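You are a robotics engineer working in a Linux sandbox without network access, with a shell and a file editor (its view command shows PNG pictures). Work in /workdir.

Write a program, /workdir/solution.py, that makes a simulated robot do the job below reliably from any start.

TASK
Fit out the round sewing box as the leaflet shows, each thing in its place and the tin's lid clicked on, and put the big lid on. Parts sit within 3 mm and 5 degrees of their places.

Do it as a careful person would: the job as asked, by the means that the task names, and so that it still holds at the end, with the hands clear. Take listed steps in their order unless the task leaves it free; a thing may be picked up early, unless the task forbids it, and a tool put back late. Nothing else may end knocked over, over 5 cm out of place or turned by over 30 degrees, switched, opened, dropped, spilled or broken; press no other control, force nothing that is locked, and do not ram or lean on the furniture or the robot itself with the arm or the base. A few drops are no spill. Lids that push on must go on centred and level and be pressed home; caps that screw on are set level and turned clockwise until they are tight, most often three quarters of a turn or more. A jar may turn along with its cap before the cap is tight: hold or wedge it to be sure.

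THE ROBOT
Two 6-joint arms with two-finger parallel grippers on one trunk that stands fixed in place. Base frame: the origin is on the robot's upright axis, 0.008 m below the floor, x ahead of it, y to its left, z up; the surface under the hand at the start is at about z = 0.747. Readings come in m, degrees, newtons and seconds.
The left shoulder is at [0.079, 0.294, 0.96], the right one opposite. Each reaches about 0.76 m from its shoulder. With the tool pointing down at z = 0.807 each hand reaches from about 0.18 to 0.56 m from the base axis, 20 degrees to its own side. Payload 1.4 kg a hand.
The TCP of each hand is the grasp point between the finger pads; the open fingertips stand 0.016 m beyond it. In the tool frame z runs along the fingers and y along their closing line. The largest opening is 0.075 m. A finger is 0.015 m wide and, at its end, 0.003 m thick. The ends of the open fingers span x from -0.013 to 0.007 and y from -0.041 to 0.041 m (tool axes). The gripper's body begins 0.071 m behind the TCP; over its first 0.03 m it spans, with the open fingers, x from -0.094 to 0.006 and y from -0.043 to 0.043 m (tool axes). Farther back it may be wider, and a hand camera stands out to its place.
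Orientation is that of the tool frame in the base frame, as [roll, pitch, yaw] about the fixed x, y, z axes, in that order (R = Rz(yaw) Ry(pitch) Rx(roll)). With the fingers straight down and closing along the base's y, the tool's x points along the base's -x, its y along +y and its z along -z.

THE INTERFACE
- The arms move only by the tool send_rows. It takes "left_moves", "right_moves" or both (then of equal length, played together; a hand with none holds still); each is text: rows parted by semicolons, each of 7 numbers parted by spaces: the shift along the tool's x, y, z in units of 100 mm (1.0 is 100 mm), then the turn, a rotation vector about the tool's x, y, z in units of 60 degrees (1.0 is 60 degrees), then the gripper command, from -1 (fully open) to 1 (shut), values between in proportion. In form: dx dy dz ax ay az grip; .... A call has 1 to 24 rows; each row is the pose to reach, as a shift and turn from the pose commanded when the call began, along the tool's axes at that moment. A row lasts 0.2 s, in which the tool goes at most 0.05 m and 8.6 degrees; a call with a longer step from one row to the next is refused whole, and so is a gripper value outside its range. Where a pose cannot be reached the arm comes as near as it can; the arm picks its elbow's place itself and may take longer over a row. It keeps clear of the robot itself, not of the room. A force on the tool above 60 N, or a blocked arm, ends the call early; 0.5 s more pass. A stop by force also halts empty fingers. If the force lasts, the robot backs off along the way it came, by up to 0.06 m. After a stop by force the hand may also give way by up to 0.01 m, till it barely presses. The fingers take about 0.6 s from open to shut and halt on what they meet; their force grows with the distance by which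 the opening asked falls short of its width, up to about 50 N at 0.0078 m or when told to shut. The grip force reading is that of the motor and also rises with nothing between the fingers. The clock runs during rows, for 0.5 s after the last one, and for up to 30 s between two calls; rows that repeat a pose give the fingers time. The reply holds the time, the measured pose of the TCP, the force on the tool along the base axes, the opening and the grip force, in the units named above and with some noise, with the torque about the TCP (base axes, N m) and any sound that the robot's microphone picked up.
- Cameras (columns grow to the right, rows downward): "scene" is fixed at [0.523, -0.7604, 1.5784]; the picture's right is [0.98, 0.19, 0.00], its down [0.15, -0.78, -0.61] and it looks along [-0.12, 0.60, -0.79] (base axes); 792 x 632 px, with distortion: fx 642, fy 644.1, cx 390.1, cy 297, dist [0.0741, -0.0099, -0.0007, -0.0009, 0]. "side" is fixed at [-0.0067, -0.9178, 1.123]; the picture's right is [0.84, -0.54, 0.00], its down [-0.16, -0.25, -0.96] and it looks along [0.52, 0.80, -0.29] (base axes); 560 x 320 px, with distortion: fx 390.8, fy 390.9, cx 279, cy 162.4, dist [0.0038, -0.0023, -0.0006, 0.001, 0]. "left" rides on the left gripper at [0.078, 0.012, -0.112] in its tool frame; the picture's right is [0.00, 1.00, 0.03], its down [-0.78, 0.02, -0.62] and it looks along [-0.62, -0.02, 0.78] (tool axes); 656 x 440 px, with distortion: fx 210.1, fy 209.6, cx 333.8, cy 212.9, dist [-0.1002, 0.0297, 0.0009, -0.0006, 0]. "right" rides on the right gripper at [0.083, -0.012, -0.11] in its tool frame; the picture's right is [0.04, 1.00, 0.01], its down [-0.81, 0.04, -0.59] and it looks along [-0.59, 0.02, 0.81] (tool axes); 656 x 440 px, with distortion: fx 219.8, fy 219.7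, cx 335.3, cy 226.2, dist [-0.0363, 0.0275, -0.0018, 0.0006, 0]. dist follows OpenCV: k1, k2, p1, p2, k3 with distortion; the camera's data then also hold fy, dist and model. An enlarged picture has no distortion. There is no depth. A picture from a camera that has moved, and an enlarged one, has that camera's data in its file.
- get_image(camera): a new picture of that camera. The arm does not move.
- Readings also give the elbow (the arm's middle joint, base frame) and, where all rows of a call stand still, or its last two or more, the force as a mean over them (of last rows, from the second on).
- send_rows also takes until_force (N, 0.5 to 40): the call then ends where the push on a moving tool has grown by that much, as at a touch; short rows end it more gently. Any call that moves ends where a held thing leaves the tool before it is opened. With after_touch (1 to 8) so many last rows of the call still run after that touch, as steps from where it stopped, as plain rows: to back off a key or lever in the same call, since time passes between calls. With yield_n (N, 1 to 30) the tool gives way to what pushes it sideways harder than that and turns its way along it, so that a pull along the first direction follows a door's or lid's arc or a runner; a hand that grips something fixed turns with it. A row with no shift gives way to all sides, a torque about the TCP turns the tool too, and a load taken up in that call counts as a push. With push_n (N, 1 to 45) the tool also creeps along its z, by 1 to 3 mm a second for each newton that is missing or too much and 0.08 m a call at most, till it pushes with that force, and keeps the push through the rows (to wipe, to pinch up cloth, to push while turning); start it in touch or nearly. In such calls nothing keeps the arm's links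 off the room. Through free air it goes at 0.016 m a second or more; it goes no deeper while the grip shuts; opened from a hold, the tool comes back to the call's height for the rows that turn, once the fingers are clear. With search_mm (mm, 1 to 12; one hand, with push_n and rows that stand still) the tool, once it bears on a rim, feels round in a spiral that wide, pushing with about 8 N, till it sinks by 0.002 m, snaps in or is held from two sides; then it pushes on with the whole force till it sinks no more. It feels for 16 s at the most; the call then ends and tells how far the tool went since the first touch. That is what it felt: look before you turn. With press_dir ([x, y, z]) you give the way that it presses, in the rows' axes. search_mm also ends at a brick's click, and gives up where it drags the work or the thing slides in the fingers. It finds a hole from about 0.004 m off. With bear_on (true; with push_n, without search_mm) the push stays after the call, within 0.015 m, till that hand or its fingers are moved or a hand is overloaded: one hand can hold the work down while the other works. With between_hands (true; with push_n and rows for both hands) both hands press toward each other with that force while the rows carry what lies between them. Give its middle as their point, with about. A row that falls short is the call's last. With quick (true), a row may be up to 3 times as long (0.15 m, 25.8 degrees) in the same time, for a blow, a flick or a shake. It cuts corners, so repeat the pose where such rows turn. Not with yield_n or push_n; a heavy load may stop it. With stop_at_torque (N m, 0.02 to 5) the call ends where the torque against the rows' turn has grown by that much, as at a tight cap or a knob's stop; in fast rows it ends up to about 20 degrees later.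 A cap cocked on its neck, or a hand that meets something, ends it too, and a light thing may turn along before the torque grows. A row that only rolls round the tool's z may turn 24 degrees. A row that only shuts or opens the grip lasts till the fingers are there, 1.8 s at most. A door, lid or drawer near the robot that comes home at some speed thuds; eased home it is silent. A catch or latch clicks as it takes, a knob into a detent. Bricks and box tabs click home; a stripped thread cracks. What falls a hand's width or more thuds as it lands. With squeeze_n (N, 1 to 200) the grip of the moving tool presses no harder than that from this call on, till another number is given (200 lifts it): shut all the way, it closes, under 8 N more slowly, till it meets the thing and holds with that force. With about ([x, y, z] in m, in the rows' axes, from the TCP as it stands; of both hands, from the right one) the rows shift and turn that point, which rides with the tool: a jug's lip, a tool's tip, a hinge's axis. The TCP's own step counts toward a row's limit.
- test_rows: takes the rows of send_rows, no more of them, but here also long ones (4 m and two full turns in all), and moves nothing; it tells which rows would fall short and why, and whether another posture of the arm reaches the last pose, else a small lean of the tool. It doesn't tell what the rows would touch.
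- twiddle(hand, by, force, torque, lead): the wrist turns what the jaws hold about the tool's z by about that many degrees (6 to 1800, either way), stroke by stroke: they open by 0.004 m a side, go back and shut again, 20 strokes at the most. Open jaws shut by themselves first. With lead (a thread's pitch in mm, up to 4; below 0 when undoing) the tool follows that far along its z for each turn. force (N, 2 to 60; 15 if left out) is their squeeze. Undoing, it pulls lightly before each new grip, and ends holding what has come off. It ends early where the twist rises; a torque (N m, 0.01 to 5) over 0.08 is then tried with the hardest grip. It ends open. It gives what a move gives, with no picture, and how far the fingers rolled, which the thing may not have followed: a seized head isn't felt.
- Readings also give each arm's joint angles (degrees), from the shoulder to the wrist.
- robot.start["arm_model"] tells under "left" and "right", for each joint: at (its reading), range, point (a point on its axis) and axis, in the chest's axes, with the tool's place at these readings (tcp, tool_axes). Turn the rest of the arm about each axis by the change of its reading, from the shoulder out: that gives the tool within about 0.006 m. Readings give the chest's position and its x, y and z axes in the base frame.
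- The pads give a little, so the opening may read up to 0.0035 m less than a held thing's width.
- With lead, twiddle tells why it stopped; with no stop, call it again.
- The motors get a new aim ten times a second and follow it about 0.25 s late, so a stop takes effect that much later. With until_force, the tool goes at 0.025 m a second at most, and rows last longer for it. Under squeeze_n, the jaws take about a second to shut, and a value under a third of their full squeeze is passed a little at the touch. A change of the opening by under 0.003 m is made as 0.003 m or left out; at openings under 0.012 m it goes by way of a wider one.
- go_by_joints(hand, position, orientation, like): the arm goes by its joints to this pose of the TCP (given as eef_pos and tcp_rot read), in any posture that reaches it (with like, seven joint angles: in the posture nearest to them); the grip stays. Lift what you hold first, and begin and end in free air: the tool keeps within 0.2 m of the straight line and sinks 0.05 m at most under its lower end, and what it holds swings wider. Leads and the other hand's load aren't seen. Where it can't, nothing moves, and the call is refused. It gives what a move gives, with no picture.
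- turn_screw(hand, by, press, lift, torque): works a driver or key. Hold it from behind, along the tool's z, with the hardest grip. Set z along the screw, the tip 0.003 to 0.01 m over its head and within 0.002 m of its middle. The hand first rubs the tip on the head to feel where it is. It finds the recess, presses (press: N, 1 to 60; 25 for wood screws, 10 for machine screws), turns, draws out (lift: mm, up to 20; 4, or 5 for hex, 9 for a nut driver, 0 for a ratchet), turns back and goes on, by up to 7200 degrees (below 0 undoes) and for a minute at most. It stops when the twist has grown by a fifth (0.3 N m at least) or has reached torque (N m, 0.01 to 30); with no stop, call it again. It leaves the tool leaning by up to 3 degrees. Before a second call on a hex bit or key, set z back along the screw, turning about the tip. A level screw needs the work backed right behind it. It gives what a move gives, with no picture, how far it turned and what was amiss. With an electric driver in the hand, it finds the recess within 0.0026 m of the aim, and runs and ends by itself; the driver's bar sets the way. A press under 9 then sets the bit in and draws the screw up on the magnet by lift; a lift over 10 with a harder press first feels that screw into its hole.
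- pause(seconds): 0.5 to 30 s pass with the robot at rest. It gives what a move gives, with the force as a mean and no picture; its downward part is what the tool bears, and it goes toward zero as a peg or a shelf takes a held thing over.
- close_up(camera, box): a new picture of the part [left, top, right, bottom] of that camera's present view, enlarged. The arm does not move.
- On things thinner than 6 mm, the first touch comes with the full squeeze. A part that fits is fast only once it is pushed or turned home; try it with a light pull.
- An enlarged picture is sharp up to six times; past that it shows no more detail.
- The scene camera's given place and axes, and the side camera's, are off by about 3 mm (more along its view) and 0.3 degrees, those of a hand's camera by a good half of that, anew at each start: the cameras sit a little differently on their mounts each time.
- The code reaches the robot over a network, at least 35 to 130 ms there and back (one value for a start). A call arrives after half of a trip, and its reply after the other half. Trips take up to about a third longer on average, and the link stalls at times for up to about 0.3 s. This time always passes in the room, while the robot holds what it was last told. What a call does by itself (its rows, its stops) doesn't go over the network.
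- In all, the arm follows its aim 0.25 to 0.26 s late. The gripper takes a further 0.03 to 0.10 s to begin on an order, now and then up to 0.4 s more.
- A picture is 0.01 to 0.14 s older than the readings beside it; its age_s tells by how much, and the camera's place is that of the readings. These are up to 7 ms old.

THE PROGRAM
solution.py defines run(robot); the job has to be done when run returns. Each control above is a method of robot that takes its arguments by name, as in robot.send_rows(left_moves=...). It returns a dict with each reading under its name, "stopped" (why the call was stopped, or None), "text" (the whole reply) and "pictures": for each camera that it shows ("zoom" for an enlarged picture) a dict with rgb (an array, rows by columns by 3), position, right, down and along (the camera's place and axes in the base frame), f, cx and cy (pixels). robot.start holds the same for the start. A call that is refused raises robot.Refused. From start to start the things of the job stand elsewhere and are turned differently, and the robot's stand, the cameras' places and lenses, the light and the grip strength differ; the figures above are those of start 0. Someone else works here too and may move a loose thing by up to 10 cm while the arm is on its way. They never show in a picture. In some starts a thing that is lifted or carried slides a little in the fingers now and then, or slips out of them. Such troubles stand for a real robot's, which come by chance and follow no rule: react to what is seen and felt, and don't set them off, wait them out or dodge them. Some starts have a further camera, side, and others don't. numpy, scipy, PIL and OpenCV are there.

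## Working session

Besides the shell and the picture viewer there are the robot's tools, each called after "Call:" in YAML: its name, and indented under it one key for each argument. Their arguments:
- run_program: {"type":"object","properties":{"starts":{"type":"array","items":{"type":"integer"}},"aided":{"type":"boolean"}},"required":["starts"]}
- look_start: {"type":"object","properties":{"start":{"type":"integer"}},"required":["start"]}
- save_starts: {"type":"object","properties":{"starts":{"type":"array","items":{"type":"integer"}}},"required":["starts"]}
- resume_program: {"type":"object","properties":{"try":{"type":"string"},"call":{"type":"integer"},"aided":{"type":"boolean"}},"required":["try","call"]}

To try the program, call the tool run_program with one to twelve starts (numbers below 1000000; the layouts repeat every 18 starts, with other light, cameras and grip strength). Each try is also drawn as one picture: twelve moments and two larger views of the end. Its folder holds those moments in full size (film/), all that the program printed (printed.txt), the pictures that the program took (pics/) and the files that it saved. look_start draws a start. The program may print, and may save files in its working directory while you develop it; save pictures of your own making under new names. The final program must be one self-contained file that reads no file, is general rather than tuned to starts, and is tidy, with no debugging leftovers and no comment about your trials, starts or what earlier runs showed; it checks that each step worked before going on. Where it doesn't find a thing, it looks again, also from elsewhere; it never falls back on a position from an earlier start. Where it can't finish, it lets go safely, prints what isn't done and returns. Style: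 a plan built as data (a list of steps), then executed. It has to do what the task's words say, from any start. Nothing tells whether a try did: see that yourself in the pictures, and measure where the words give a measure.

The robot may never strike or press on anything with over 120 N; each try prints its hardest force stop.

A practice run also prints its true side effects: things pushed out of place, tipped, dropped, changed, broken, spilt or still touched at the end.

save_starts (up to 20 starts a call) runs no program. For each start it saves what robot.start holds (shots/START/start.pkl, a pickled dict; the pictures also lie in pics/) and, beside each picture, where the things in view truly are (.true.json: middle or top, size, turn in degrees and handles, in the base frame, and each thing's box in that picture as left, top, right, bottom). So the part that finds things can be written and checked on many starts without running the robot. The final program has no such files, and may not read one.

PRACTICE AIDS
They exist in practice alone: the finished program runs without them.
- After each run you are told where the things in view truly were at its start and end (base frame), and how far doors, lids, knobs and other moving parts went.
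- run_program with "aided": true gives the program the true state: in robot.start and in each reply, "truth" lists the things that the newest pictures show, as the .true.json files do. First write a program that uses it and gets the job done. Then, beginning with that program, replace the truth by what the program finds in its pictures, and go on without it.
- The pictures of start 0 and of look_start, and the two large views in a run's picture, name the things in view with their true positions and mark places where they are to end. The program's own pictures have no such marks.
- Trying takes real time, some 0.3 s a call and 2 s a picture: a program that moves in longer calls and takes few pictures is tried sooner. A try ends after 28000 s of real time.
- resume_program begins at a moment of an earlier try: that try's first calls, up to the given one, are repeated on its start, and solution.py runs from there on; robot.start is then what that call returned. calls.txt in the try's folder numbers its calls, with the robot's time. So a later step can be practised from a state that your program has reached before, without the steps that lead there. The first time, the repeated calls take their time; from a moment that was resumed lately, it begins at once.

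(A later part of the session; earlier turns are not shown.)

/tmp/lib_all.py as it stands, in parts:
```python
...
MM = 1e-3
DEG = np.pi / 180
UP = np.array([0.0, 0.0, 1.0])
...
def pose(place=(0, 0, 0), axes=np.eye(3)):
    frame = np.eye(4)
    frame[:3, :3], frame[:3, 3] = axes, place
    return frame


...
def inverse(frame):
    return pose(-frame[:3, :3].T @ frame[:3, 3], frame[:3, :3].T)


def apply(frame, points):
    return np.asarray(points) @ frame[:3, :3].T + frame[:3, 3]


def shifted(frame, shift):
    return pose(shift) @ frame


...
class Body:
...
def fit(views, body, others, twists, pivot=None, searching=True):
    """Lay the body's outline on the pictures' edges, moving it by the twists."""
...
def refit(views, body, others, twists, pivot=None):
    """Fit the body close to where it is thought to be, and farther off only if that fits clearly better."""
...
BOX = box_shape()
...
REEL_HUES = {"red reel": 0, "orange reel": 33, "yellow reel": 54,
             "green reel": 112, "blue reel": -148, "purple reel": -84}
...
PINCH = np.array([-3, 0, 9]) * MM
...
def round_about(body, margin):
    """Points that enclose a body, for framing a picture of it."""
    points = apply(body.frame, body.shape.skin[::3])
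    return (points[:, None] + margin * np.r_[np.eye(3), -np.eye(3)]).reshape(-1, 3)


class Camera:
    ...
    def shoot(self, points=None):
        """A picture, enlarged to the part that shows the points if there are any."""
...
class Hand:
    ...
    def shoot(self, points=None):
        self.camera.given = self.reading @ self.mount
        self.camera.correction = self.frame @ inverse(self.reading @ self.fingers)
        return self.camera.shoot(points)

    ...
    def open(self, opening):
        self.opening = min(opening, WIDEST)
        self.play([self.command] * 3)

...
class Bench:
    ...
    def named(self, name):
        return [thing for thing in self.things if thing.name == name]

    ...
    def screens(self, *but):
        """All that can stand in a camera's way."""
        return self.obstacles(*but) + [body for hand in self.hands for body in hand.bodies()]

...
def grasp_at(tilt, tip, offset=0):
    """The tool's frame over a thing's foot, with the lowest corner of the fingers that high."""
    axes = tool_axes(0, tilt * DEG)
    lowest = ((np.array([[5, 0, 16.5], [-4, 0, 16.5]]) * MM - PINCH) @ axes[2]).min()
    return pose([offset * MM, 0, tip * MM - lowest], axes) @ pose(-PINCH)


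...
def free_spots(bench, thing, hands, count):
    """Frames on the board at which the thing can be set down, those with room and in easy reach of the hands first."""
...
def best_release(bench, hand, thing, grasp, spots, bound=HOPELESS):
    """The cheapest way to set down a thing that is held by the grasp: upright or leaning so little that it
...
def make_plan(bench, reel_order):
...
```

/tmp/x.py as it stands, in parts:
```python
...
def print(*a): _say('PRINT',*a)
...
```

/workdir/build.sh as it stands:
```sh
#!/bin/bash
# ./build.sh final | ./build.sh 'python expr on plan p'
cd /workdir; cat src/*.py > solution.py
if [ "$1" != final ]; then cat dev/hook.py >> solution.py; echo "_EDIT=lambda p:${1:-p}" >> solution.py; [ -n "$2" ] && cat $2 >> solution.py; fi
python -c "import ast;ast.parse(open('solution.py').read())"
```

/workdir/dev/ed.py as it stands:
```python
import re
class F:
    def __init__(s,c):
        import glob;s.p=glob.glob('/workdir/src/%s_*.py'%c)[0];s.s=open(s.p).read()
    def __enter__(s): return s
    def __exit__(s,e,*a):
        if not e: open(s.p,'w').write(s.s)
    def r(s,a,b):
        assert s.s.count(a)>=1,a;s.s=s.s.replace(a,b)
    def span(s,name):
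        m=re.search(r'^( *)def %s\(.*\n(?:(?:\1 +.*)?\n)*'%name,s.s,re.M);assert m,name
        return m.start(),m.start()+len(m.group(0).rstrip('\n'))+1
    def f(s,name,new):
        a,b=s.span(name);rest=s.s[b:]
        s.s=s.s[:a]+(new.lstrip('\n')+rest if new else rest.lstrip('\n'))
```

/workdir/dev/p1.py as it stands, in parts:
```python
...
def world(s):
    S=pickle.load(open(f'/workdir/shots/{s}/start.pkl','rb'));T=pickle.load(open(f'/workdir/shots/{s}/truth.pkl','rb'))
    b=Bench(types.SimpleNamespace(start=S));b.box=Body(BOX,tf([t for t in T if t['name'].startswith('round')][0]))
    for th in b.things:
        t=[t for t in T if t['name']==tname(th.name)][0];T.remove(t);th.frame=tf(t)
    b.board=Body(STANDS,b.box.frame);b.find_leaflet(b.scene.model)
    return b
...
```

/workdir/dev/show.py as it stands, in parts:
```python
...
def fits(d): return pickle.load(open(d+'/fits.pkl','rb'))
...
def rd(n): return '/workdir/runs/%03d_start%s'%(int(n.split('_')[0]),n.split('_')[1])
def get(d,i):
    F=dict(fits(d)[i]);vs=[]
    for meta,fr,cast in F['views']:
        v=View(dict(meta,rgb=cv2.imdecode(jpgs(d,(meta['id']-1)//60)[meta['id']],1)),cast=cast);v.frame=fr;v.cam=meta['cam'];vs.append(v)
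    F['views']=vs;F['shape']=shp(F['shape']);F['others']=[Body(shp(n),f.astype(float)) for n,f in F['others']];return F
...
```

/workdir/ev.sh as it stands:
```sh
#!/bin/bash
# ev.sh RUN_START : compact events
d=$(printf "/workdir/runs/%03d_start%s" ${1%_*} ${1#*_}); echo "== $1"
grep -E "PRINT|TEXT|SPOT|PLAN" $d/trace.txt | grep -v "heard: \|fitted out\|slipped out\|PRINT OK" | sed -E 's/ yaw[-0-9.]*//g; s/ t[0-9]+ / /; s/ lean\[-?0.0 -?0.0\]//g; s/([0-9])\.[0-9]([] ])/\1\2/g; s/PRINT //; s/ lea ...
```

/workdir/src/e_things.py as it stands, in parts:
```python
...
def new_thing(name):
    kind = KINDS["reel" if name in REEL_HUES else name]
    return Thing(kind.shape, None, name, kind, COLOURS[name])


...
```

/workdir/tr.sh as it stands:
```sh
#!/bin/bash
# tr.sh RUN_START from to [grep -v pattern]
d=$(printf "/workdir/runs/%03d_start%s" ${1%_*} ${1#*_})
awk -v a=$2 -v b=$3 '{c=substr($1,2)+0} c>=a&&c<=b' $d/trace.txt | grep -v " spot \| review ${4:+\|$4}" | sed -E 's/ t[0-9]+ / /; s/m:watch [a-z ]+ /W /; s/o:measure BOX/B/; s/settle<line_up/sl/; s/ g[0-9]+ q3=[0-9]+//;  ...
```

View /workdir/runs/020_start1/film.png

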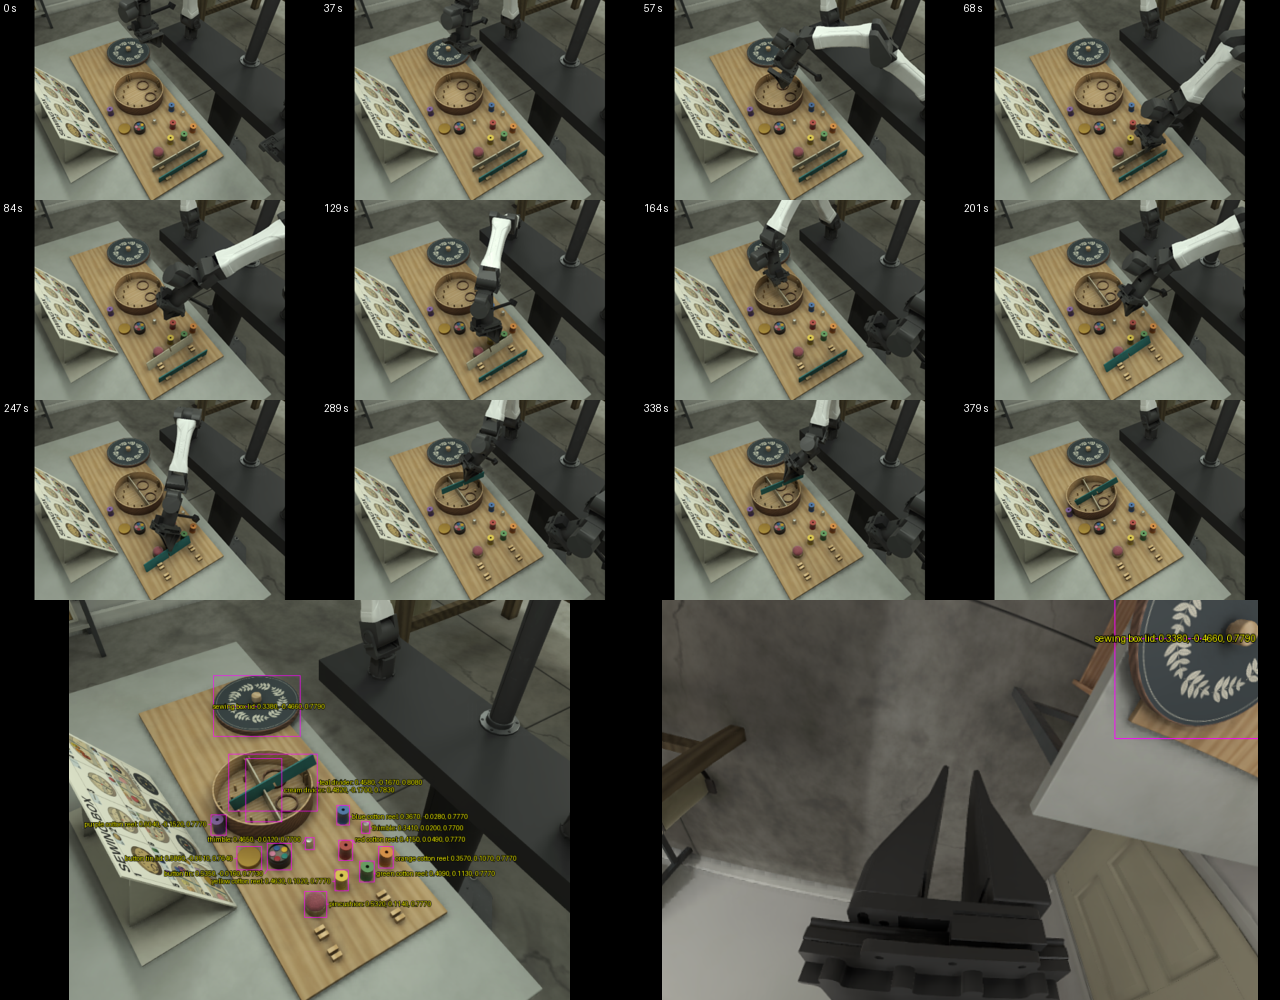

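```bash
cd /workdir; sed -n '/^class Fit\b/,$p;' src/b_vision.py | head -5; cat src/b_vision.py | sed -n '150,406p'
```

```text
class Fit:
    frame: np.ndarray
    score: float
    seen: int
    doubt: np.ndarray

    def project(self, points):
        local = (points - self.eye) @ self.frame[:3, :3]
        x, y = np.moveaxis(local[..., :2] / np.maximum(local[..., 2:], 1e-3), -1, 0).clip(-4, 4)
        k1, k2, p1, p2, k3 = self.lens
        r = np.minimum(x * x + y * y, 4.5)
        gain = 1 + r * (k1 + r * (k2 + r * k3))
        bent = [x * gain + 2 * p1 * x * y + p2 * (r + 2 * x * x), y * gain + p1 * (r + 2 * y * y) + 2 * p2 * x * y]
        return np.stack(bent, -1) * self.focal + self.centre

    def on_level(self, pixels, z):
        """Where the rays through these pixels come down to that height."""
        lens = np.array([[self.focal[0], 0, self.centre[0]], [0, self.focal[1], self.centre[1]], [0, 0, 1]])
        flat = cv2.undistortPoints(pixels.astype(float)[:, None], lens, self.lens)[:, 0]
        rays = np.c_[flat, np.ones(len(flat))] @ self.frame[:3, :3].T
        return self.eye + rays * (min(z - self.eye[2], -0.01) / np.minimum(rays[:, 2:], -1e-3))

    def holds(self, pixels, margin=2):
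        return np.all((pixels >= margin) & (pixels <= self.size - 1 - margin), -1)

    def scale(self, point):
        """Pixels for a metre at that point."""
        return self.focal[0] / max((point - self.eye) @ self.frame[:3, 2], 0.03)

    def read(self, image, pixels):
        flat = pixels.reshape(-1, 2).astype(np.float32)
        grid = np.resize(flat, (len(flat) // 1024 + 1, 1024, 2))
        values = cv2.remap(image, grid, None, cv2.INTER_LINEAR, borderMode=cv2.BORDER_REPLICATE)
        return values.reshape(-1, *image.shape[2:])[:len(flat)].reshape(pixels.shape[:-1] + image.shape[2:])

    def trace(self, rows):
        """Pixels of an outline, their normals (toward the lighter side) and whether that side is known."""
        places = rows[..., :3]
        pixels = self.project(places)
        normals = unit(self.project(places + 1e-4 * rows[..., 3:6]) - pixels)[..., ::-1] * [1, -1]
        side = (normals * (self.project(places + 1e-4 * rows[..., 6:]) - pixels)).sum(-1)
        return pixels, np.where(side[..., None] < 0, -normals, normals), side != 0

    def edge_maps(self):
        """How much each pixel looks like an edge: for each direction with a lighter side, then without."""
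        if self.maps is None:
            smooth = cv2.GaussianBlur(self.tones, (0, 0), 0.8)
            gx, gy = (cv2.Sobel(smooth, cv2.CV_32F, 1 - k, k) / 8 for k in (0, 1))
            maps = np.empty((self.BINS * 3 // 2, *gx.shape[:2]), np.uint8)
            for k, (c, s, _) in enumerate(heading(np.arange(self.BINS // 2) * 2 * np.pi / self.BINS).astype("f")):
                across, along = c * gx + s * gy, c * gy - s * gx
                either = 255 * saturate(np.maximum(contrast(across) - contrast(along), 0))
                rising = across @ np.ones(3, np.float32) > 0
                maps[k], maps[k + self.BINS // 2], maps[k + self.BINS] = either * rising, either * ~rising, either
            self.maps = maps
        return self.maps

    def spread_maps(self, reach):
        """The edge maps, forgiving by that many pixels, and the factor that they are shrunk by."""
        level = round(2 * np.log2(reach / 1.3))
        if level not in self.spreads:
            reach = 1.3 * 2 ** (level / 2)
            shrink = max(1, int(reach / 1.5))
            kernel = np.ones((2 * int(reach * 0.6) + 1,) * 2, np.uint8)
            small = [cv2.dilate(m, kernel)[::shrink, ::shrink] for m in self.edge_maps()]
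            self.spreads[level] = np.array([cv2.GaussianBlur(m, (0, 0), 0.6 * reach / shrink) for m in small]), shrink
        return self.spreads[level]

    def support(self, spread, pixels, normals, sided):
        maps, shrink = spread
        bins = np.rint(np.arctan2(normals[..., 1], normals[..., 0]) * self.BINS / 2 / np.pi).astype(int)
        bins = np.where(sided, bins % self.BINS, self.BINS + bins % (self.BINS // 2))
        cells = np.rint(pixels / shrink).astype(int).clip(0, np.array(maps.shape[:0:-1]) - 1)
        return np.where(self.holds(pixels), maps[bins, cells[..., 1], cells[..., 0]] / 255, 0.25)


def contrast(slopes):
    """The size of a change of tone, in which a change of hue counts more than one of light."""
    red, green, blue = np.moveaxis(slopes, -1, 0)
    return np.sqrt((red + green + blue) ** 2 / 9 + (red - green) ** 2 + (green - blue) ** 2 + (blue - red) ** 2)


def saturate(strength):
    return strength ** 2 / (strength ** 2 + 0.02 ** 2)


# ---------------------------------------------------------------- fitting shapes to pictures

@dataclass
class Fit:
    frame: np.ndarray
    score: float
    seen: int
    doubt: np.ndarray
    all_round: float = 0.0  # the score with all sides of the outline counting alike


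def leeway(shift, height=None, lean=0.0, spin=0.0):
    """How far a guess may be off, as twists: sideways and up in mm, lean and spin in degrees."""
    return np.diag(np.r_[np.array([shift, shift, shift if height is None else height]) * MM,
                         np.array([lean, lean, spin]) * DEG])


def pixel_rates(view, places, pivot, twists):
    moves = twists[:, None, :3] + np.cross(twists[:, None, 3:], places - pivot)
    return (view.project(places + 1e-3 * moves) - view.project(places)) * 1e3


def search(view, body, others, twists, pivot):
    """The amounts of the twists that best lay the body's outline on the picture's edges."""
    random = np.random.default_rng(0)
    amounts = np.zeros(len(twists))
    trials = random.normal(size=(2500, len(twists))) * 1.2
    reach = None
    while reach is None or reach > 1.3:
        rows = Body(body.shape, twisted(body.frame, amounts @ twists, pivot)).outline(view.eye, others)
        rows = rows[view.holds(view.project(rows[:, :3]))]
        if len(rows) < 8:
            break
        rows = rows[random.permutation(len(rows))[:260]]
        pixels, normals, sided = view.trace(rows)
        rates = pixel_rates(view, rows[:, :3], pivot, twists)
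        across = (rates * normals).sum(-1)
        stiffness = across @ across.T / len(rows)
        reach = max(1.3, 0.22 * np.sqrt(np.trace(stiffness)) if reach is None else 0.55 * reach)
        spread = view.spread_maps(reach)
        jitter = np.linalg.cholesky(np.linalg.inv(stiffness / (0.7 * reach) ** 2 + 4 * np.eye(len(twists))))
        for _ in range(3):
            moved = pixels + np.tensordot(trials - amounts, rates, 1)
            worth = view.support(spread, moved, normals, sided).mean(1)
            best = trials[np.argsort(0.003 * (trials ** 2).sum(1) - worth)[:40]]
            trials = np.vstack([best, best.repeat(14, 0) + random.normal(size=(560, len(twists))) @ jitter.T])
        amounts = best[0]
    return amounts


def edge_peaks(view, pixels, normals, sided, reach=7):
    """Offsets (pixels along the normals) and strengths of the edges near each sample."""
    steps = np.arange(-reach - 1, reach + 1.1, 0.5)
    along = normals[:, None, None, ::-1] * [1, -1] * np.linspace(-2, 2, 3)[:, None]
    profile = view.read(view.tones, (pixels[:, None] + normals[:, None] * steps[:, None])[:, :, None] + along).mean(2)
    slopes = gaussian_filter1d(np.exp(profile), 1.2, 1, order=1) * 2 / np.exp(profile).mean(1, keepdims=True)
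    strength = np.where(sided[:, None] & (slopes.sum(-1) < 0), 0, contrast(slopes))
    before, here, after = strength[:, :-2], strength[:, 1:-1], strength[:, 2:]
    peak = (here > before) & (here >= after)
    offsets = steps[1:-1] + peak * 0.25 * (after - before) / np.maximum(2 * here - before - after, 1e-9)
    return offsets, peak * saturate(here)


def fit(views, body, others, twists, pivot=None, searching=True):
    """Lay the body's outline on the pictures' edges, moving it by the twists."""
    pivot = body.frame[:3, 3] if pivot is None else pivot
    twists = twists[norm(twists) > 0]
    amounts = search(views[0], body, others, twists, pivot) if searching else np.zeros(len(twists))
    for blur in (2.0, 1.2, 0.8):
        placed = Body(body.shape, twisted(body.frame, amounts @ twists, pivot))
        parts = []
        for view in views:
            rows = placed.outline(view.eye, others)
            rows = rows[view.holds(view.project(rows[:, :3]), 4)]
            pixels, normals, sided = view.trace(rows)
            across = (pixel_rates(view, rows[:, :3], pivot, twists) * normals).sum(-1).T
            sides = np.angle((pixels - view.project(placed.middle)) @ [1, 1j]) // (45 * DEG)
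            parts.append((across, *edge_peaks(view, pixels, normals, sided), sides))
        across, offsets, strengths, sides = (np.concatenate(column) for column in zip(*parts))
        if len(sides) < 8:
            return Fit(body.frame, 0.0, 0, twists.T @ twists)
        step = np.zeros_like(amounts)
        for _ in range(8):
            pull = strengths * np.exp(-0.5 * ((offsets - (across @ step)[:, None]) / blur) ** 2)
            total = pull.sum(1)
            trust = total / (total + 0.25)
            stiffness = across.T * trust @ across + np.eye(len(twists))
            step = np.linalg.solve(stiffness, across.T * trust @ ((pull * offsets).sum(1) / (total + 1e-9)) - amounts)
        amounts = amounts + step
    found = (strengths * np.exp(-0.5 * ((offsets - (across @ step)[:, None]) / 1.2) ** 2)).max(1)
    crowding = np.maximum((sides[:, None] == sides).sum(1), 5)
    return Fit(twisted(body.frame, amounts @ twists, pivot), found.mean(), len(sides),
               twists.T @ np.linalg.inv(stiffness) @ twists, np.average(found, weights=1 / crowding))


def refit(views, body, others, twists, pivot=None):
    """Fit the body close to where it is thought to be, and farther off only if that fits clearly better."""
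    best = fit(views, body, others, twists, pivot, searching=False)
    for wider, first in itertools.product((1.5, 5), range(len(views))):
        if 0 < best.score < (0.82 if wider < 2 else 0.72):
            found = fit(views[first:] + views[:first], body, others, wider * twists, pivot)
            if found.score > best.score + 0.02 * wider and found.seen > 0.6 * best.seen:
                best = found
    return best


# ---------------------------------------------------------------- looking for things

CHROMA = np.array([[1, 0], [-0.5, 0.866], [-0.5, -0.866]], np.float32)


def colour_cast(view):
    """The tint that the camera and the light give to the room's greys."""
    tones = view.tones[::4, ::4].reshape(-1, 3)
    lit = tones.mean(1) >= np.percentile(tones.mean(1), 25)
    tints, cast = tones[lit] @ CHROMA, np.zeros(2)
    for _ in range(5):
        away = norm(tints - cast)
        cast = np.median(tints[away <= np.median(away)], 0)
    return cast


@dataclass
class Colour:
    hues: tuple
    saturations: tuple

    def likeness(self, tints):
        hue, saturation = np.degrees(np.arctan2(tints[..., 1], tints[..., 0])), norm(tints)
        aside = np.maximum(np.abs(wrap(hue - np.mean(self.hues), 360)) - np.ptp(self.hues) / 2, 0)
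        nearest = saturation.clip(*self.saturations)
        return np.exp(-0.5 * ((aside * DEG * nearest) ** 2 + (saturation - nearest) ** 2) / 0.08 ** 2)


def tints_of(view, body, others):
    pixels = view.project(body.outline(view.eye, others, body.shape.patches)[:, :3])
    pixels = pixels[view.holds(pixels)]
    return view.read(view.tones, pixels) @ CHROMA - view.cast if len(pixels) else np.empty((0, 2))


def scan(view, shape, colour, rests, allowed, count, step=3):
    """The frames at which the picture looks most like the shape. The rests are the frames in which it can
    lie, but for a level shift; allowed tells where its middle may be."""
    likeness = colour.likeness(view.tones @ CHROMA - view.cast).astype(np.float32) if colour else None
    nearby = cv2.dilate(likeness, np.ones((8 * step + 1,) * 2)) if colour else None
    spread, cell = view.spread_maps(0.9 * step), np.clip(view.focal[0] / 8, 24, 128)
    grid = np.mgrid[:view.size[0]:step, :view.size[1]:step].reshape(2, -1).T
    found = []
    for rest in rests:
        middle = Body(shape, rest).middle
        pixels = grid[nearby[grid[:, 1], grid[:, 0]] > 0.5] if colour else grid
        if len(pixels) == 0:
            break
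        places = view.on_level(pixels, middle[2])
        keep = allowed(places)
        pixels, places = pixels[keep], places[keep]
        cells = pixels // cell @ [1, 1000]
        for inside in (np.flatnonzero(cells == number) for number in np.unique(cells)):
            body = Body(shape, shifted(rest, places[inside].mean(0) - middle))
            shifts = (pixels[inside] - view.project(body.middle))[:, None]
            rows = body.outline(view.eye)
            if len(rows) < 8:
                continue
            outline, normals, sided = view.trace(rows[::len(rows) // 90 + 1])
            worth = view.support(spread, outline + shifts, normals, sided).mean(1)
            if colour:
                patches = view.project(body.outline(view.eye, (), shape.patches)[:, :3])
                worth *= 0.4 + 0.6 * view.read(likeness, patches + shifts).mean(1) if len(patches) else 0.7
            found += [(worth[k], shifted(rest, places[inside[k]] - middle)) for k in np.argsort(-worth)[:30:3]]
    chosen = []
    for _, frame in sorted(found, key=lambda entry: -entry[0]):
        if all(norm(twist_between(other, frame) * np.repeat([1, shape.radius], 3)) > 12 * MM for other in chosen):
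            chosen.append(frame)
        if len(chosen) == count:
            break
    return chosen
```

```bash
cd /workdir; W=140 ./tr.sh 20_1 200 344 | grep -v " B \|follow_box\|o:watch\| W " | awk 'NR%3==0' | tail -22;  W=140 ./tr.sh 20_1 336 344 | tail -12
```

```text
c206 r sl [-0.2 0.8 -2.1] F [1 0 -2] w3.0 [-0.1 0.8 56.6] [-0.1 0.1] yaw-0.1 
c213 r sl [-0.3 -1.6 -1.7] F [1 2 -1] w3.0 [-0.3 -1.6 57.2] [-0.0 -0.2] yaw-0.4 
c224 r lo [-1.1 0.1 0.5] F [-0 -0 2] w3.0 [-0.9 1.2 53.2] [-0.1 -0.1] yaw0.3 
c235 r sl [-2.2 -1.4 -2.9] F [-1 -1 -1] w3.0 [-2.2 -1.8 55.9] [-0.0 -0.2] yaw0.0 
c238 r sl [-0.5 0.7 -0.0] F [-2 -2 -0] w3.0 [0.3 0.3 58.5] [-0.3 0.1] yaw0.0 
c249 r sl [-0.9 -0.5 -0.4] F [0 0 -1] w3.0 [-0.8 -0.5 56.9] [0.1 0.0] yaw0.3 
c260 r lo [0.3 -0.3 0.5] F [-1 2 2] w3.0 [0.8 -0.9 51.9] [0.2 0.4] yaw-0.0 
c271 r sl [0.2 -0.5 -1.1] F [1 0 -0] w3.0 [-0.1 0.6 56.5] [-0.0 0.2] yaw0.1 
c278 r sl [0.4 0.7 0.7] F [2 1 -0] w3.0 [-0.1 1.6 57.5] [-0.1 -0.1] yaw0.2 
c285 r lo [4.0 0.4 6.2] F [-3 -2 7] w3.0 [4.8 0.3 52.8] [-1.4 0.3] yaw-0.6 
c296 r sl [-1.6 -1.4 -0.2] F [-0 0 -3] w3.0 [-2.0 -1.4 56.7] [0.1 0.1] yaw-0.3 
c303 r sl [0.0 0.1 0.1] F [0 0 1] w3.0 [-1.2 0.6 56.3] [0.1 -0.2] yaw0.0 
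c310 r lo [6.0 2.0 7.9] F [-2 -0 7] w3.0 [5.9 2.3 55.0] [-2.0 -0.3] yaw-0.2 
c329 r lo [-0.1 -0.5 1.4] F [-2 -1 2] w3.0 [0.8 -0.9 52.0] [-0.1 0.1] yaw0.0 
c339 l travel<park [2.2 -2.1 -0.1] F [-1 -3 -0] w0.0 tip [-471.6 749.3 185.2] 
c341 r open<let_go [20.2 7.9 28.5] F [1 -0 15] w14.1 tip [-12.7 14.4 63.9] 
c344 r travel<park [-0.3 0.1 0.7] F [0 -1 0] w14.1 tip [-340.3 -479.2 185.9] 
c338 F780 W 0.34/233 [12.7 1.7 57.3] [-5.8 0.5] yaw3.2 d[11.8 -0.9 2.4] TRUE[-30 3 51] 6
c338 F781 W 0.52/291 [6.0 -3.3 50.2] [-0.5 6.0] yaw0.4 d[4.7 -5.2 -4.7] TRUE[-30 3 51] 6
c338 F782 W 0.51/295 [1.3 -2.1 53.8] [-1.2 -1.2] yaw-0.2 d[0.0 -3.4 -1.1] TRUE[-30 3 51] 6
c338 PRINT teal divider across it: the teal divider doesn't go down
c339 l travel<park [2.2 -2.1 -0.1] F [-1 -3 -0] w0.0 tip [-471.6 749.3 185.2] 
c339 PRINT IMPASSE teal divider across it didn't succeed TRUE[-30 3 51] 6
c340 r withdraw<execute [19.9 4.1 28.6] F [-3 -3 20] w3.0 [23.9 8.7 42.8] [-8.9 -3.3] yaw0.0 
c341 r open<let_go [20.2 7.9 28.5] F [1 -0 15] w14.1 tip [-12.7 14.4 63.9] 
c342 r let_go<withdraw [-0.6 0.6 -1.1] F [2 0 -2] w14.1 tip [-13.4 15.0 92.4] 
c343 r let_go<withdraw [-0.1 -0.0 0.2] F [0 0 -2] w14.1 tip [-13.5 15.0 93.8] 
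c344 r travel<park [-0.3 0.1 0.7] F [0 -1 0] w14.1 tip [-340.3 -479.2 185.9] 
c344 PRINT The box is fitted out and closed.
```

```bash
cd /workdir; cat dev/show.py | head -40; ./build.sh final; ./py - <<'E'
from p1 import *
for s in range(18):
    b=world(s);plan=make_plan(b,list(REEL_HUES));o=[]
    for st in plan[:2]+plan[-1:]:
        if st is plan[-1]:
            for q in plan[2:-1]: q.thing.frame=q.base.frame@q.seat
        th=st.thing;th.frame=shifted(b.box.frame@st.seat,UP*.06)
        for h in b.hands:
            sp=free_spots(b,th,[h],10)
            o.append('%d:'%len(sp)+'/'.join('%.0f'%best_release(b,h,th,grasp_at(t,th.kind.tips[0],th.kind.offsets[0]),sp).cost for t in (8,30,42)))
        th.frame=b.box.frame@st.seat
    print(s,o)
E
```

```text
from bundle import *
import sys,functools
@functools.lru_cache(3)
def jpgs(d,k): return pickle.load(open(d+'/jpg%02d.pkl'%k,'rb'))
@functools.lru_cache(2)
def fits(d): return pickle.load(open(d+'/fits.pkl','rb'))
def shp(n):
    if isinstance(n,str): return globals()[n]
    return Shape(.044,n[1],[Tube(44,0,n[1]/MM)]) if n[0]=='link' else globals()[n[0]](n[1])
def rd(n): return '/workdir/runs/%03d_start%s'%(int(n.split('_')[0]),n.split('_')[1])
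def get(d,i):
    F=dict(fits(d)[i]);vs=[]
    for meta,fr,cast in F['views']:
        v=View(dict(meta,rgb=cv2.imdecode(jpgs(d,(meta['id']-1)//60)[meta['id']],1)),cast=cast);v.frame=fr;v.cam=meta['cam'];vs.append(v)
    F['views']=vs;F['shape']=shp(F['shape']);F['others']=[Body(shp(n),f.astype(float)) for n,f in F['others']];return F
if __name__=='__main__':
    ims=[];lab=[];cols,w=3,600
    for a in sys.argv[1:]:
        if '_' in a: d=rd(a);continue
        if 'x' in a: cols,w=map(int,a.split('x'));continue
        F=get(d,int(a.rstrip('nab')))
        for k,v in enumerate(F['views']):
            if ('a' in a and k!=0) or ('b' in a and k!=1): continue
            im=(255*(v.rgb/255.)**.7).astype(np.uint8)
            ims.append(im if 'n' in a else draw(v,Body(F['shape'],F['frame']).outline(v.eye,F['others']),im));lab.append('%s %s %s %.2f'%(a,F['who'],F['name'],F['score']))
    sheet(ims,'a',cols,w,lab)
0 ['4:0/0/0', '4:0/0/0', '5:0/0/0', '5:0/0/0', '2:40/40/40', '3:0/0/0']
1 ['7:0/0/0', '6:0/0/0', '7:0/0/0', '6:0/0/0', '2:40/40/40', '3:0/0/0']
2 ['7:0/0/0', '7:0/0/0', '7:0/0/0', '7:0/0/0', '2:40/40/40', '2:0/0/0']
3 ['6:0/0/0', '7:0/0/0', '6:0/0/0', '7:0/0/0', '2:40/40/40', '2:0/0/0']
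4 ['6:0/0/0', '7:0/0/0', '6:0/0/0', '7:0/0/0', '2:40/40/40', '2:0/0/0']
5 ['6:0/0/0', '6:0/0/0', '6:0/0/0', '6:0/0/0', '3:40/40/40', '3:0/0/0']
6 ['7:0/0/0', '7:0/0/0', '7:0/0/0', '7:0/0/0', '3:40/40/40', '2:0/0/0']
7 ['5:0/0/0', '6:0/0/0', '5:0/0/0', '6:0/0/0', '3:40/40/40', '3:0/0/0']
8 ['7:0/0/0', '7:0/0/0', '7:0/0/0', '7:0/0/0', '2:40/40/40', '2:0/0/0']
9 ['5:0/0/0', '6:0/0/0', '5:0/0/0', '6:0/0/0', '3:40/40/40', '2:0/0/0']
10 ['5:0/0/0', '5:0/0/0', '5:0/0/0', '5:0/0/0', '2:40/40/40', '3:0/0/0']
11 ['5:0/0/0', '5:0/0/0', '5:0/0/0', '5:0/0/0', '2:40/40/40', '3:0/0/0']
12 ['5:0/0/0', '6:0/0/0', '6:0/0/0', '6:0/0/0', '2:40/40/40', '3:0/0/0']
13 ['6:0/0/0', '7:0/0/0', '6:0/0/0', '7:0/0/0', '3:40/40/40', '3:40/0/0']
14 ['6:0/0/0', '7:0/0/0', '6:0/0/0', '7:0/0/0', '2:40/40/40', '3:0/0/0']
15 ['7:0/0/0', '6:0/0/0', '7:0/0/0', '6:0/0/0', '2:40/40/40', '2:0/0/0']
16 ['6:0/0/0', '7:0/0/0', '6:0/0/0', '7:0/0/0', '2:40/40/40', '3:0/0/0']
17 ['5:0/0/0', '6:0/0/0', '6:0/0/0', '7:0/0/0', '2:40/40/40', '2:0/0/0']
```

```bash
cd /workdir; ./py - <<'E'
from show import *
import p1
d=rd('20_1');F=get(d,782)
G=[o for (n,f),o in zip(fits(d)[782]['others'],F['others']) if n[0]=='gripper_shape']
g=inverse(F['guess'])@G[1].frame;print(g.round(3))
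b=p1.world(1);th=b.named('teal divider')[0];th.frame=F['guess'];h=b.hands[1]
box=[o for o in F['others'] if o.shape is BOX][0];print(box.frame[:3,3],b.box.frame[:3,3])
b.box.frame=box.frame
sp=p1.free_spots(b,th,[h],10);print([s[:2,3].round(2) for s in sp]);print(p1.best_release(b,h,th,g,sp).cost)
print([n for n,f in fits(d)[782]['others']])
for i in (515,516,517,521,530):
    F=get(d,i);B=Body(F['shape'],F['guess']);o=[]
    for sh in (0,-10,-20,-30,10,20,30):
        fr=F['frame']@pose([sh*MM,0,0]);f=fit(F['views'],Body(F['shape'],fr),F['others'],F['twists'],F['pivot'])
        o.append('%d:%.2f/%.2f/%d x%.0f'%(sh,f.score,f.all_round,f.seen,(inverse(box.frame)@f.frame)[0,3]/MM))
    print(i,o)
E
./py show.py 20_1 515 516 530 2x600
```

```text
[[-0.508  0.003  0.862 -0.047]
 [-0.091  0.994 -0.057  0.004]
 [-0.857 -0.107 -0.504  0.035]
 [ 0.     0.     0.     1.   ]]
[ 0.47776327 -0.17922327  0.75726211] [ 0.444 -0.175  0.759]
[array([-0.02, -0.15]), array([ 0.04, -0.15]), array([-0.02,  0.12]), array([-0.02, -0.42]), array([0.01, 0.2 ]), array([-0.02,  0.36])]
40.0
['BOX', 'LEAFLET', 'STANDS', 'TRUNK', 'BIG_LID', 'CREAM_DIVIDER', 'TIN', 'CUSHION', 'TIN_LID', 'REEL', 'REEL', 'REEL', 'REEL', 'REEL', 'REEL', 'THIMBLE', 'THIMBLE', ('gripper_shape', 0.0), ('camera_shape', array([[-0.04040516, -0.79694339, -0.60270113,  0.08166118],
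       [ 0.99473807,  0.02475153, -0.09941597,  0.00855677],
       [ 0.09414667, -0.60354668,  0.79174984, -0.10642938],
       [ 0.        ,  0.        ,  0.        ,  1.        ]])), ('link', np.float64(0.3339666835996165)), ('link', np.float64(0.12802110563743715)), ('link', np.float64(0.3288521284937938)), ('link', np.float64(0.17891918816522145)), ('link', np.float64(0.12304429982807524)), ('gripper_shape', 0.003), ('camera_shape', array([[ 0.17692367, -0.78513313, -0.59351831,  0.08195071],
       [ 0.98420719,  0.13754825,  0.11143019, -0.00871893],
       [-0.00585013, -0.60385962,  0.79706921, -0.1077635 ],
       [ 0.        ,  0.        ,  0.        ,  1.        ]])), ('link', np.float64(0.3340301121189388)), ('link', np.float64(0.12801979439880246)), ('link', np.float64(0.3288462714995843)), ('link', np.float64(0.17886829044127012)), ('link', np.float64(0.13230131365799497))]
515 ['0:0.60/0.66/85 x20', '-10:0.60/0.69/86 x13', '-20:0.78/0.84/107 x6', '-30:0.93/0.93/91 x-16', '10:0.62/0.69/79 x30', '20:0.61/0.67/77 x44', '30:0.62/0.65/71 x52']
516 ['0:0.57/0.68/87 x21', '-10:0.66/0.74/114 x11', '-20:0.68/0.71/75 x2', '-30:0.67/0.69/70 x-8', '10:0.52/0.66/85 x31', '20:0.65/0.74/52 x40', '30:0.64/0.77/54 x50']
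517 ['0:0.58/0.58/55 x20', '-10:0.67/0.74/58 x9', '-20:0.76/0.67/63 x-2', '-30:0.66/0.72/51 x-9', '10:0.71/0.65/59 x29', '20:0.72/0.73/56 x37', '30:0.61/0.56/39 x49']
521 ['0:0.44/0.40/272 x-30', '-10:0.41/0.43/280 x-37', '-20:0.43/0.43/284 x-48', '-30:0.43/0.44/258 x-59', '10:0.44/0.40/263 x-18', '20:0.39/0.39/257 x-7', '30:0.37/0.35/254 x2']
530 ['0:0.59/0.62/274 x-24', '-10:0.59/0.63/295 x-34', '-20:0.61/0.66/267 x-43', '-30:0.56/0.54/263 x-54', '10:0.58/0.61/270 x-14', '20:0.58/0.59/271 x-4', '30:0.53/0.55/253 x7']
```

View /workdir/v/a.png

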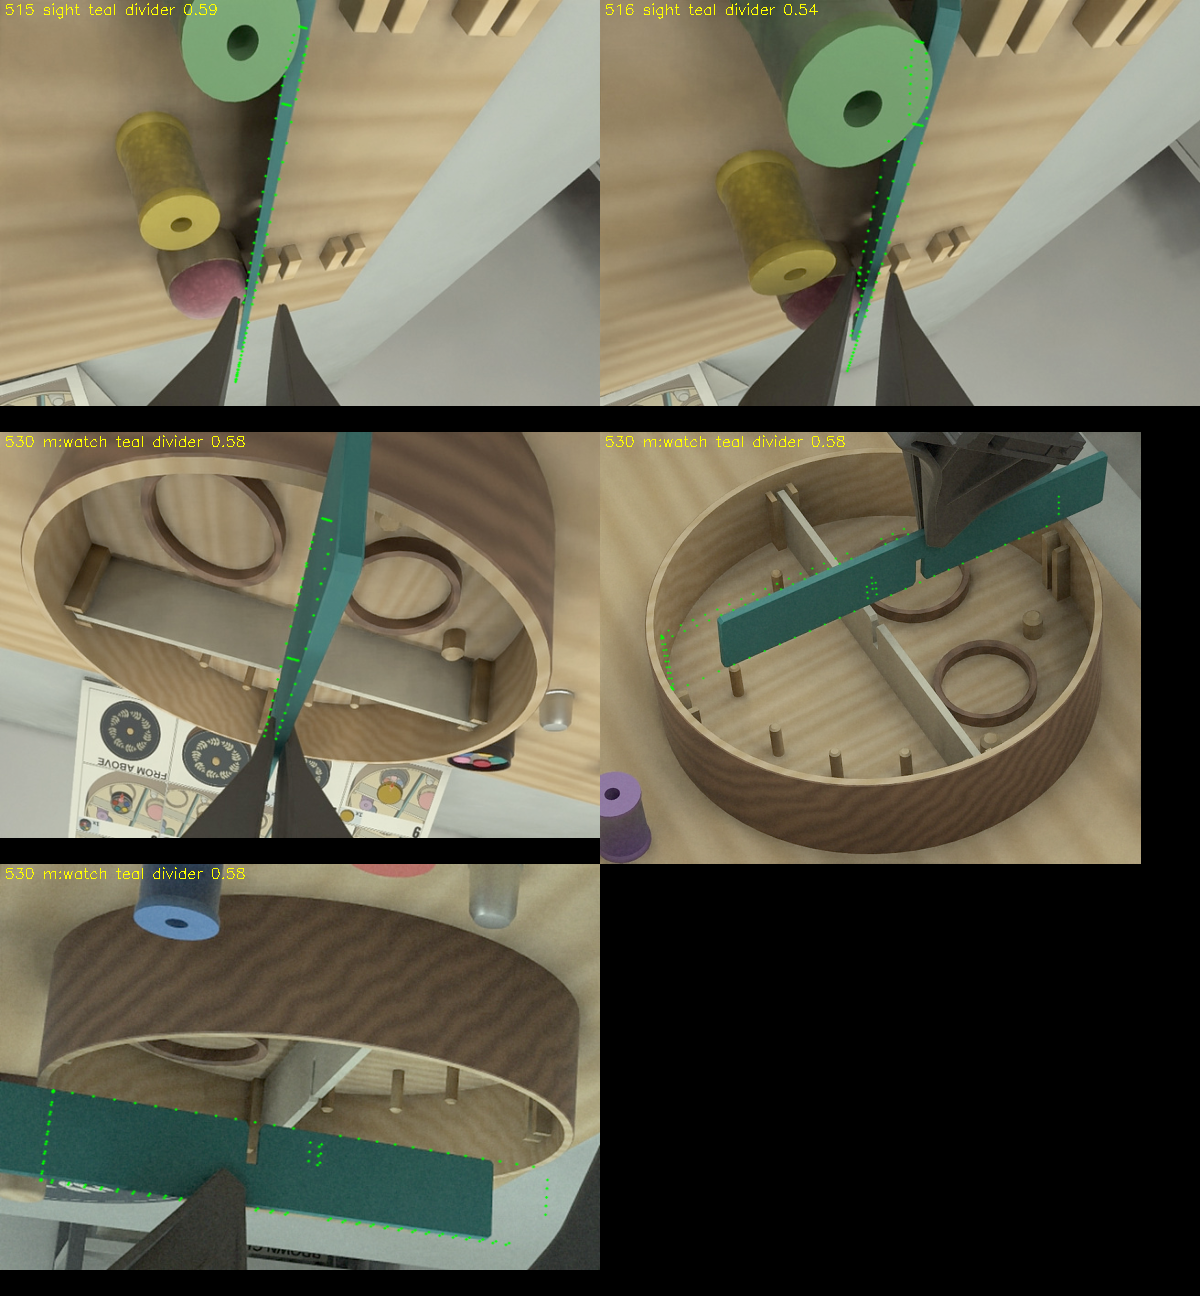

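```bash
cd /workdir; ./ev.sh 20_0 40 60; ./ev.sh 20_4 40 62; ./ev.sh 20_7 40 110; ./py - <<'E'
from ed import F
with F('g') as e:
    e.r('''        found = fit([hand.shoot(round_about(thing, 0.02))], thing, self.screens(thing), twists, thing.middle)
''','''        found = lengthwise(fit, [hand.shoot(round_about(thing, 0.02))], thing, self.screens(thing), twists, thing.middle)
''')
    e.r('''        found = refit(views, thing, self.screens(thing), twists, apply(hand.frame, PINCH))
''','''        found = lengthwise(refit, views, thing, self.screens(thing), twists, apply(hand.frame, PINCH))
''')
open('/workdir/src/e_things.py','a').write('''

def lengthwise(fitting, views, thing, *terms):
    """Fit the thing; a divider that fits poorly also farther along its length, which its long edges don't tell."""
    best = fitting(views, thing, *terms)
    for along in () if thing.kind.round else (10, -10, 20, -20, 30, -30):
        if 0 < best.score < 0.7:
            found = fitting(views, Body(thing.shape, thing.frame @ pose([along * MM, 0, 0])), *terms)
            if found.score > max(best.score + 0.12, 0.75) and found.seen > 0.8 * best.seen:
                best = found
    return best
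''')
E
./build.sh final; ./py - <<'E'
from show import *
import glob,time
d=rd('20_1')
for i in (515,516,517,521,530,539):
    F=get(d,i);th=new_thing(F['name']);th.frame=F['guess'];box=[o for o in F['others'] if o.shape is BOX][0];t=time.time()
    f=lengthwise(fit if F['who']=='sight' else refit,F['views'],th,F['others'],F['twists'],F['pivot']);L=inverse(box.frame)@f.frame
    print(i,'%.2f/%d'%(f.score,f.seen),(L[:3,3]/MM).round(),(L[:2,2]/DEG).round(),round(time.time()-t,1))
# natural low-score divider fits
for d in sorted(glob.glob('/workdir/runs/01[56]_*')):
    fs=fits(d)
    for i,F in enumerate(fs):
        if 'divider' in F['name'] and F['score']<.7 and (F['who']=='sight' or F['who']=='m:watch' and not F['searching']):
            F=get(d,i);th=new_thing(F['name']);th.frame=F['guess'];fn=fit if F['who']=='sight' else refit
            a=fn(F['views'],th,F['others'],F['twists'],F['pivot']);f=lengthwise(fn,F['views'],th,F['others'],F['twists'],F['pivot'])
            if a.score<.7: print(d[-8:],i,F['who'],'%.2f/%d -> %.2f/%d'%(a.score,a.seen,f.score,f.seen),((f.frame-a.frame)[:3,3]/MM).round())
E
```

```text
== 20_0
c43 DROP cream divider u=0.03 [47 350 90] [-0 -0]
c50 SPOT cream divider 1 16.2s [19 428 0] [0 -51] TRUE[17 411 0] tilt 65
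c52 SPOT cream divider 1 15.8s [19 428 0] [-0 -51] TRUE[17 411 0] tilt 65
c54 SPOT cream divider 1 26.6s [19 428 0] [0 -51] TRUE[17 411 0] tilt 65
c54 IMPASSE neither hand can take the cream divider to its place TRUE[17 411 0] tilt 65
c54 PLAN teal divider left cost 0 tilt 14 from [35 349 -0] to [0 0 6] 46
== 20_4
c43 DROP cream divider u=0.22 [50 209 89] [-0 -0]
c50 SPOT cream divider 1 13.1s [71 275 1] [-13 -55] TRUE[68 258 0] tilt 90
c52 SPOT cream divider 1 12.9s [71 275 1] [-13 -55] TRUE[68 258 0] tilt 90
c54 SPOT cream divider 1 27.9s [47 283 29] [-13 -55] TRUE[68 258 0] tilt 90
c54 PLAN cream divider left cost 5 tilt 90 from [47 283 29] [-13 -55] to [-3 104 130] [17 -16] 0
c60 IMPASSE neither hand can take the cream divider to its place TRUE[68 258 0] tilt 90
== 20_7
c47 DROP cream divider u=0.24 [47 217 88] [-0 0]
c54 SPOT cream divider 1 30.7s None
c58 SPOT cream divider 4 105.3s [36 301 27] [-16 -5] TRUE[67 286 -1] tilt 95
c58 PLAN cream divider left cost 0 tilt 14 from [36 301 27] [-16 -5] to [0 0 6] 46
c67 SPOT tin 1 20.7s None
c85 SPOT tin 1 18.9s [228 197 8] [39 2] TRUE[108 219 0] tilt 0
c85 PLAN cream divider left cost 0 tilt 14 from [34 306 24] [-16 -5] to [0 0 6] 46
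c103 SPOT cream divider 1 27.1s [88 293 12] [-49 -23] TRUE[67 286 -1] tilt 95
c105 SPOT cream divider 1 26.2s [96 279 10] [-49 -23] TRUE[67 286 -1] tilt 95
c105 IMPASSE neither hand can take the cream divider to its place TRUE[67 286 -1] tilt 95
c105 PLAN teal divider left cost 0 tilt 14 from [24 391 -1] to [0 0 6] 46
515 0.57/85 [ 62. 327.  14.] [  5. -28.] 0.5
516 0.53/88 [ 69. 327.  14.] [ -5. -29.] 0.4
517 0.76/63 [ 48. 327.  11.] [ -3. -29.] 0.3
521 0.56/289 [-4.  1. 77.] [ 9. -1.] 3.6
530 0.61/284 [ 2. -0. 56.] [-0.  0.] 4.0
539 0.84/265 [-26.  -1.  57.] [-0.  6.] 4.0
start120 248 m:watch 0.69/238 -> 0.69/238 [0. 0. 0.]
start120 257 m:watch 0.70/237 -> 0.70/237 [0. 0. 0.]
```

```bash
cd /workdir; ./py - <<'E'
from ed import F
with F('e') as e:
    e.r('''    best = fitting(views, thing, *terms)
''','''    best = first = fitting(views, thing, *terms)
''')
    e.r("Body(thing.shape, thing.frame @ pose([along * MM, 0, 0]))","Body(thing.shape, first.frame @ pose([along * MM, 0, 0]))")
E
./build.sh final; ./py - <<'E'
from show import *
import glob,time
d=rd('20_1')
for i in [515,516,517]+[i for i,F in enumerate(fits(d)) if i>517 and F['who']=='m:watch' and not F['searching']][:10]:
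    F=get(d,i);th=new_thing(F['name']);th.frame=F['guess'];box=[o for o in F['others'] if o.shape is BOX][0];t=time.time()
    f=lengthwise(fit if F['who']=='sight' else refit,F['views'],th,F['others'],F['twists'],F['pivot']);L=inverse(box.frame)@f.frame
    print(i,'%.2f/%d'%(f.score,f.seen),(L[:3,3]/MM).round(),(L[:2,2]/DEG).round(),round(time.time()-t,1))
E
```

```text
515 0.76/92 [ 69. 331.  11.] [ 12. -28.] 0.2
516 0.53/88 [ 69. 327.  14.] [ -5. -29.] 0.4
517 0.76/63 [ 48. 327.  11.] [ -3. -29.] 0.3
521 0.56/289 [-4.  1. 77.] [ 9. -1.] 3.9
530 0.61/284 [ 2. -0. 56.] [-0.  0.] 4.2
539 0.59/286 [ 0. -1. 57.] [-0.  0.] 4.0
548 0.58/284 [ 0. -0. 57.] [-0. -0.] 4.0
557 0.57/275 [-1. -1. 50.] [1. 0.] 4.0
566 0.60/279 [-0. -2. 44.] [4. 0.] 4.0
575 0.60/294 [-1.  2. 57.] [ 0. -0.] 4.1
584 0.61/295 [ 2. -2. 57.] [-0. -0.] 4.0
593 0.57/295 [ 0. -1. 57.] [-0.  0.] 3.9
602 0.81/271 [-28.   2.  51.] [1. 7.] 1.9
```

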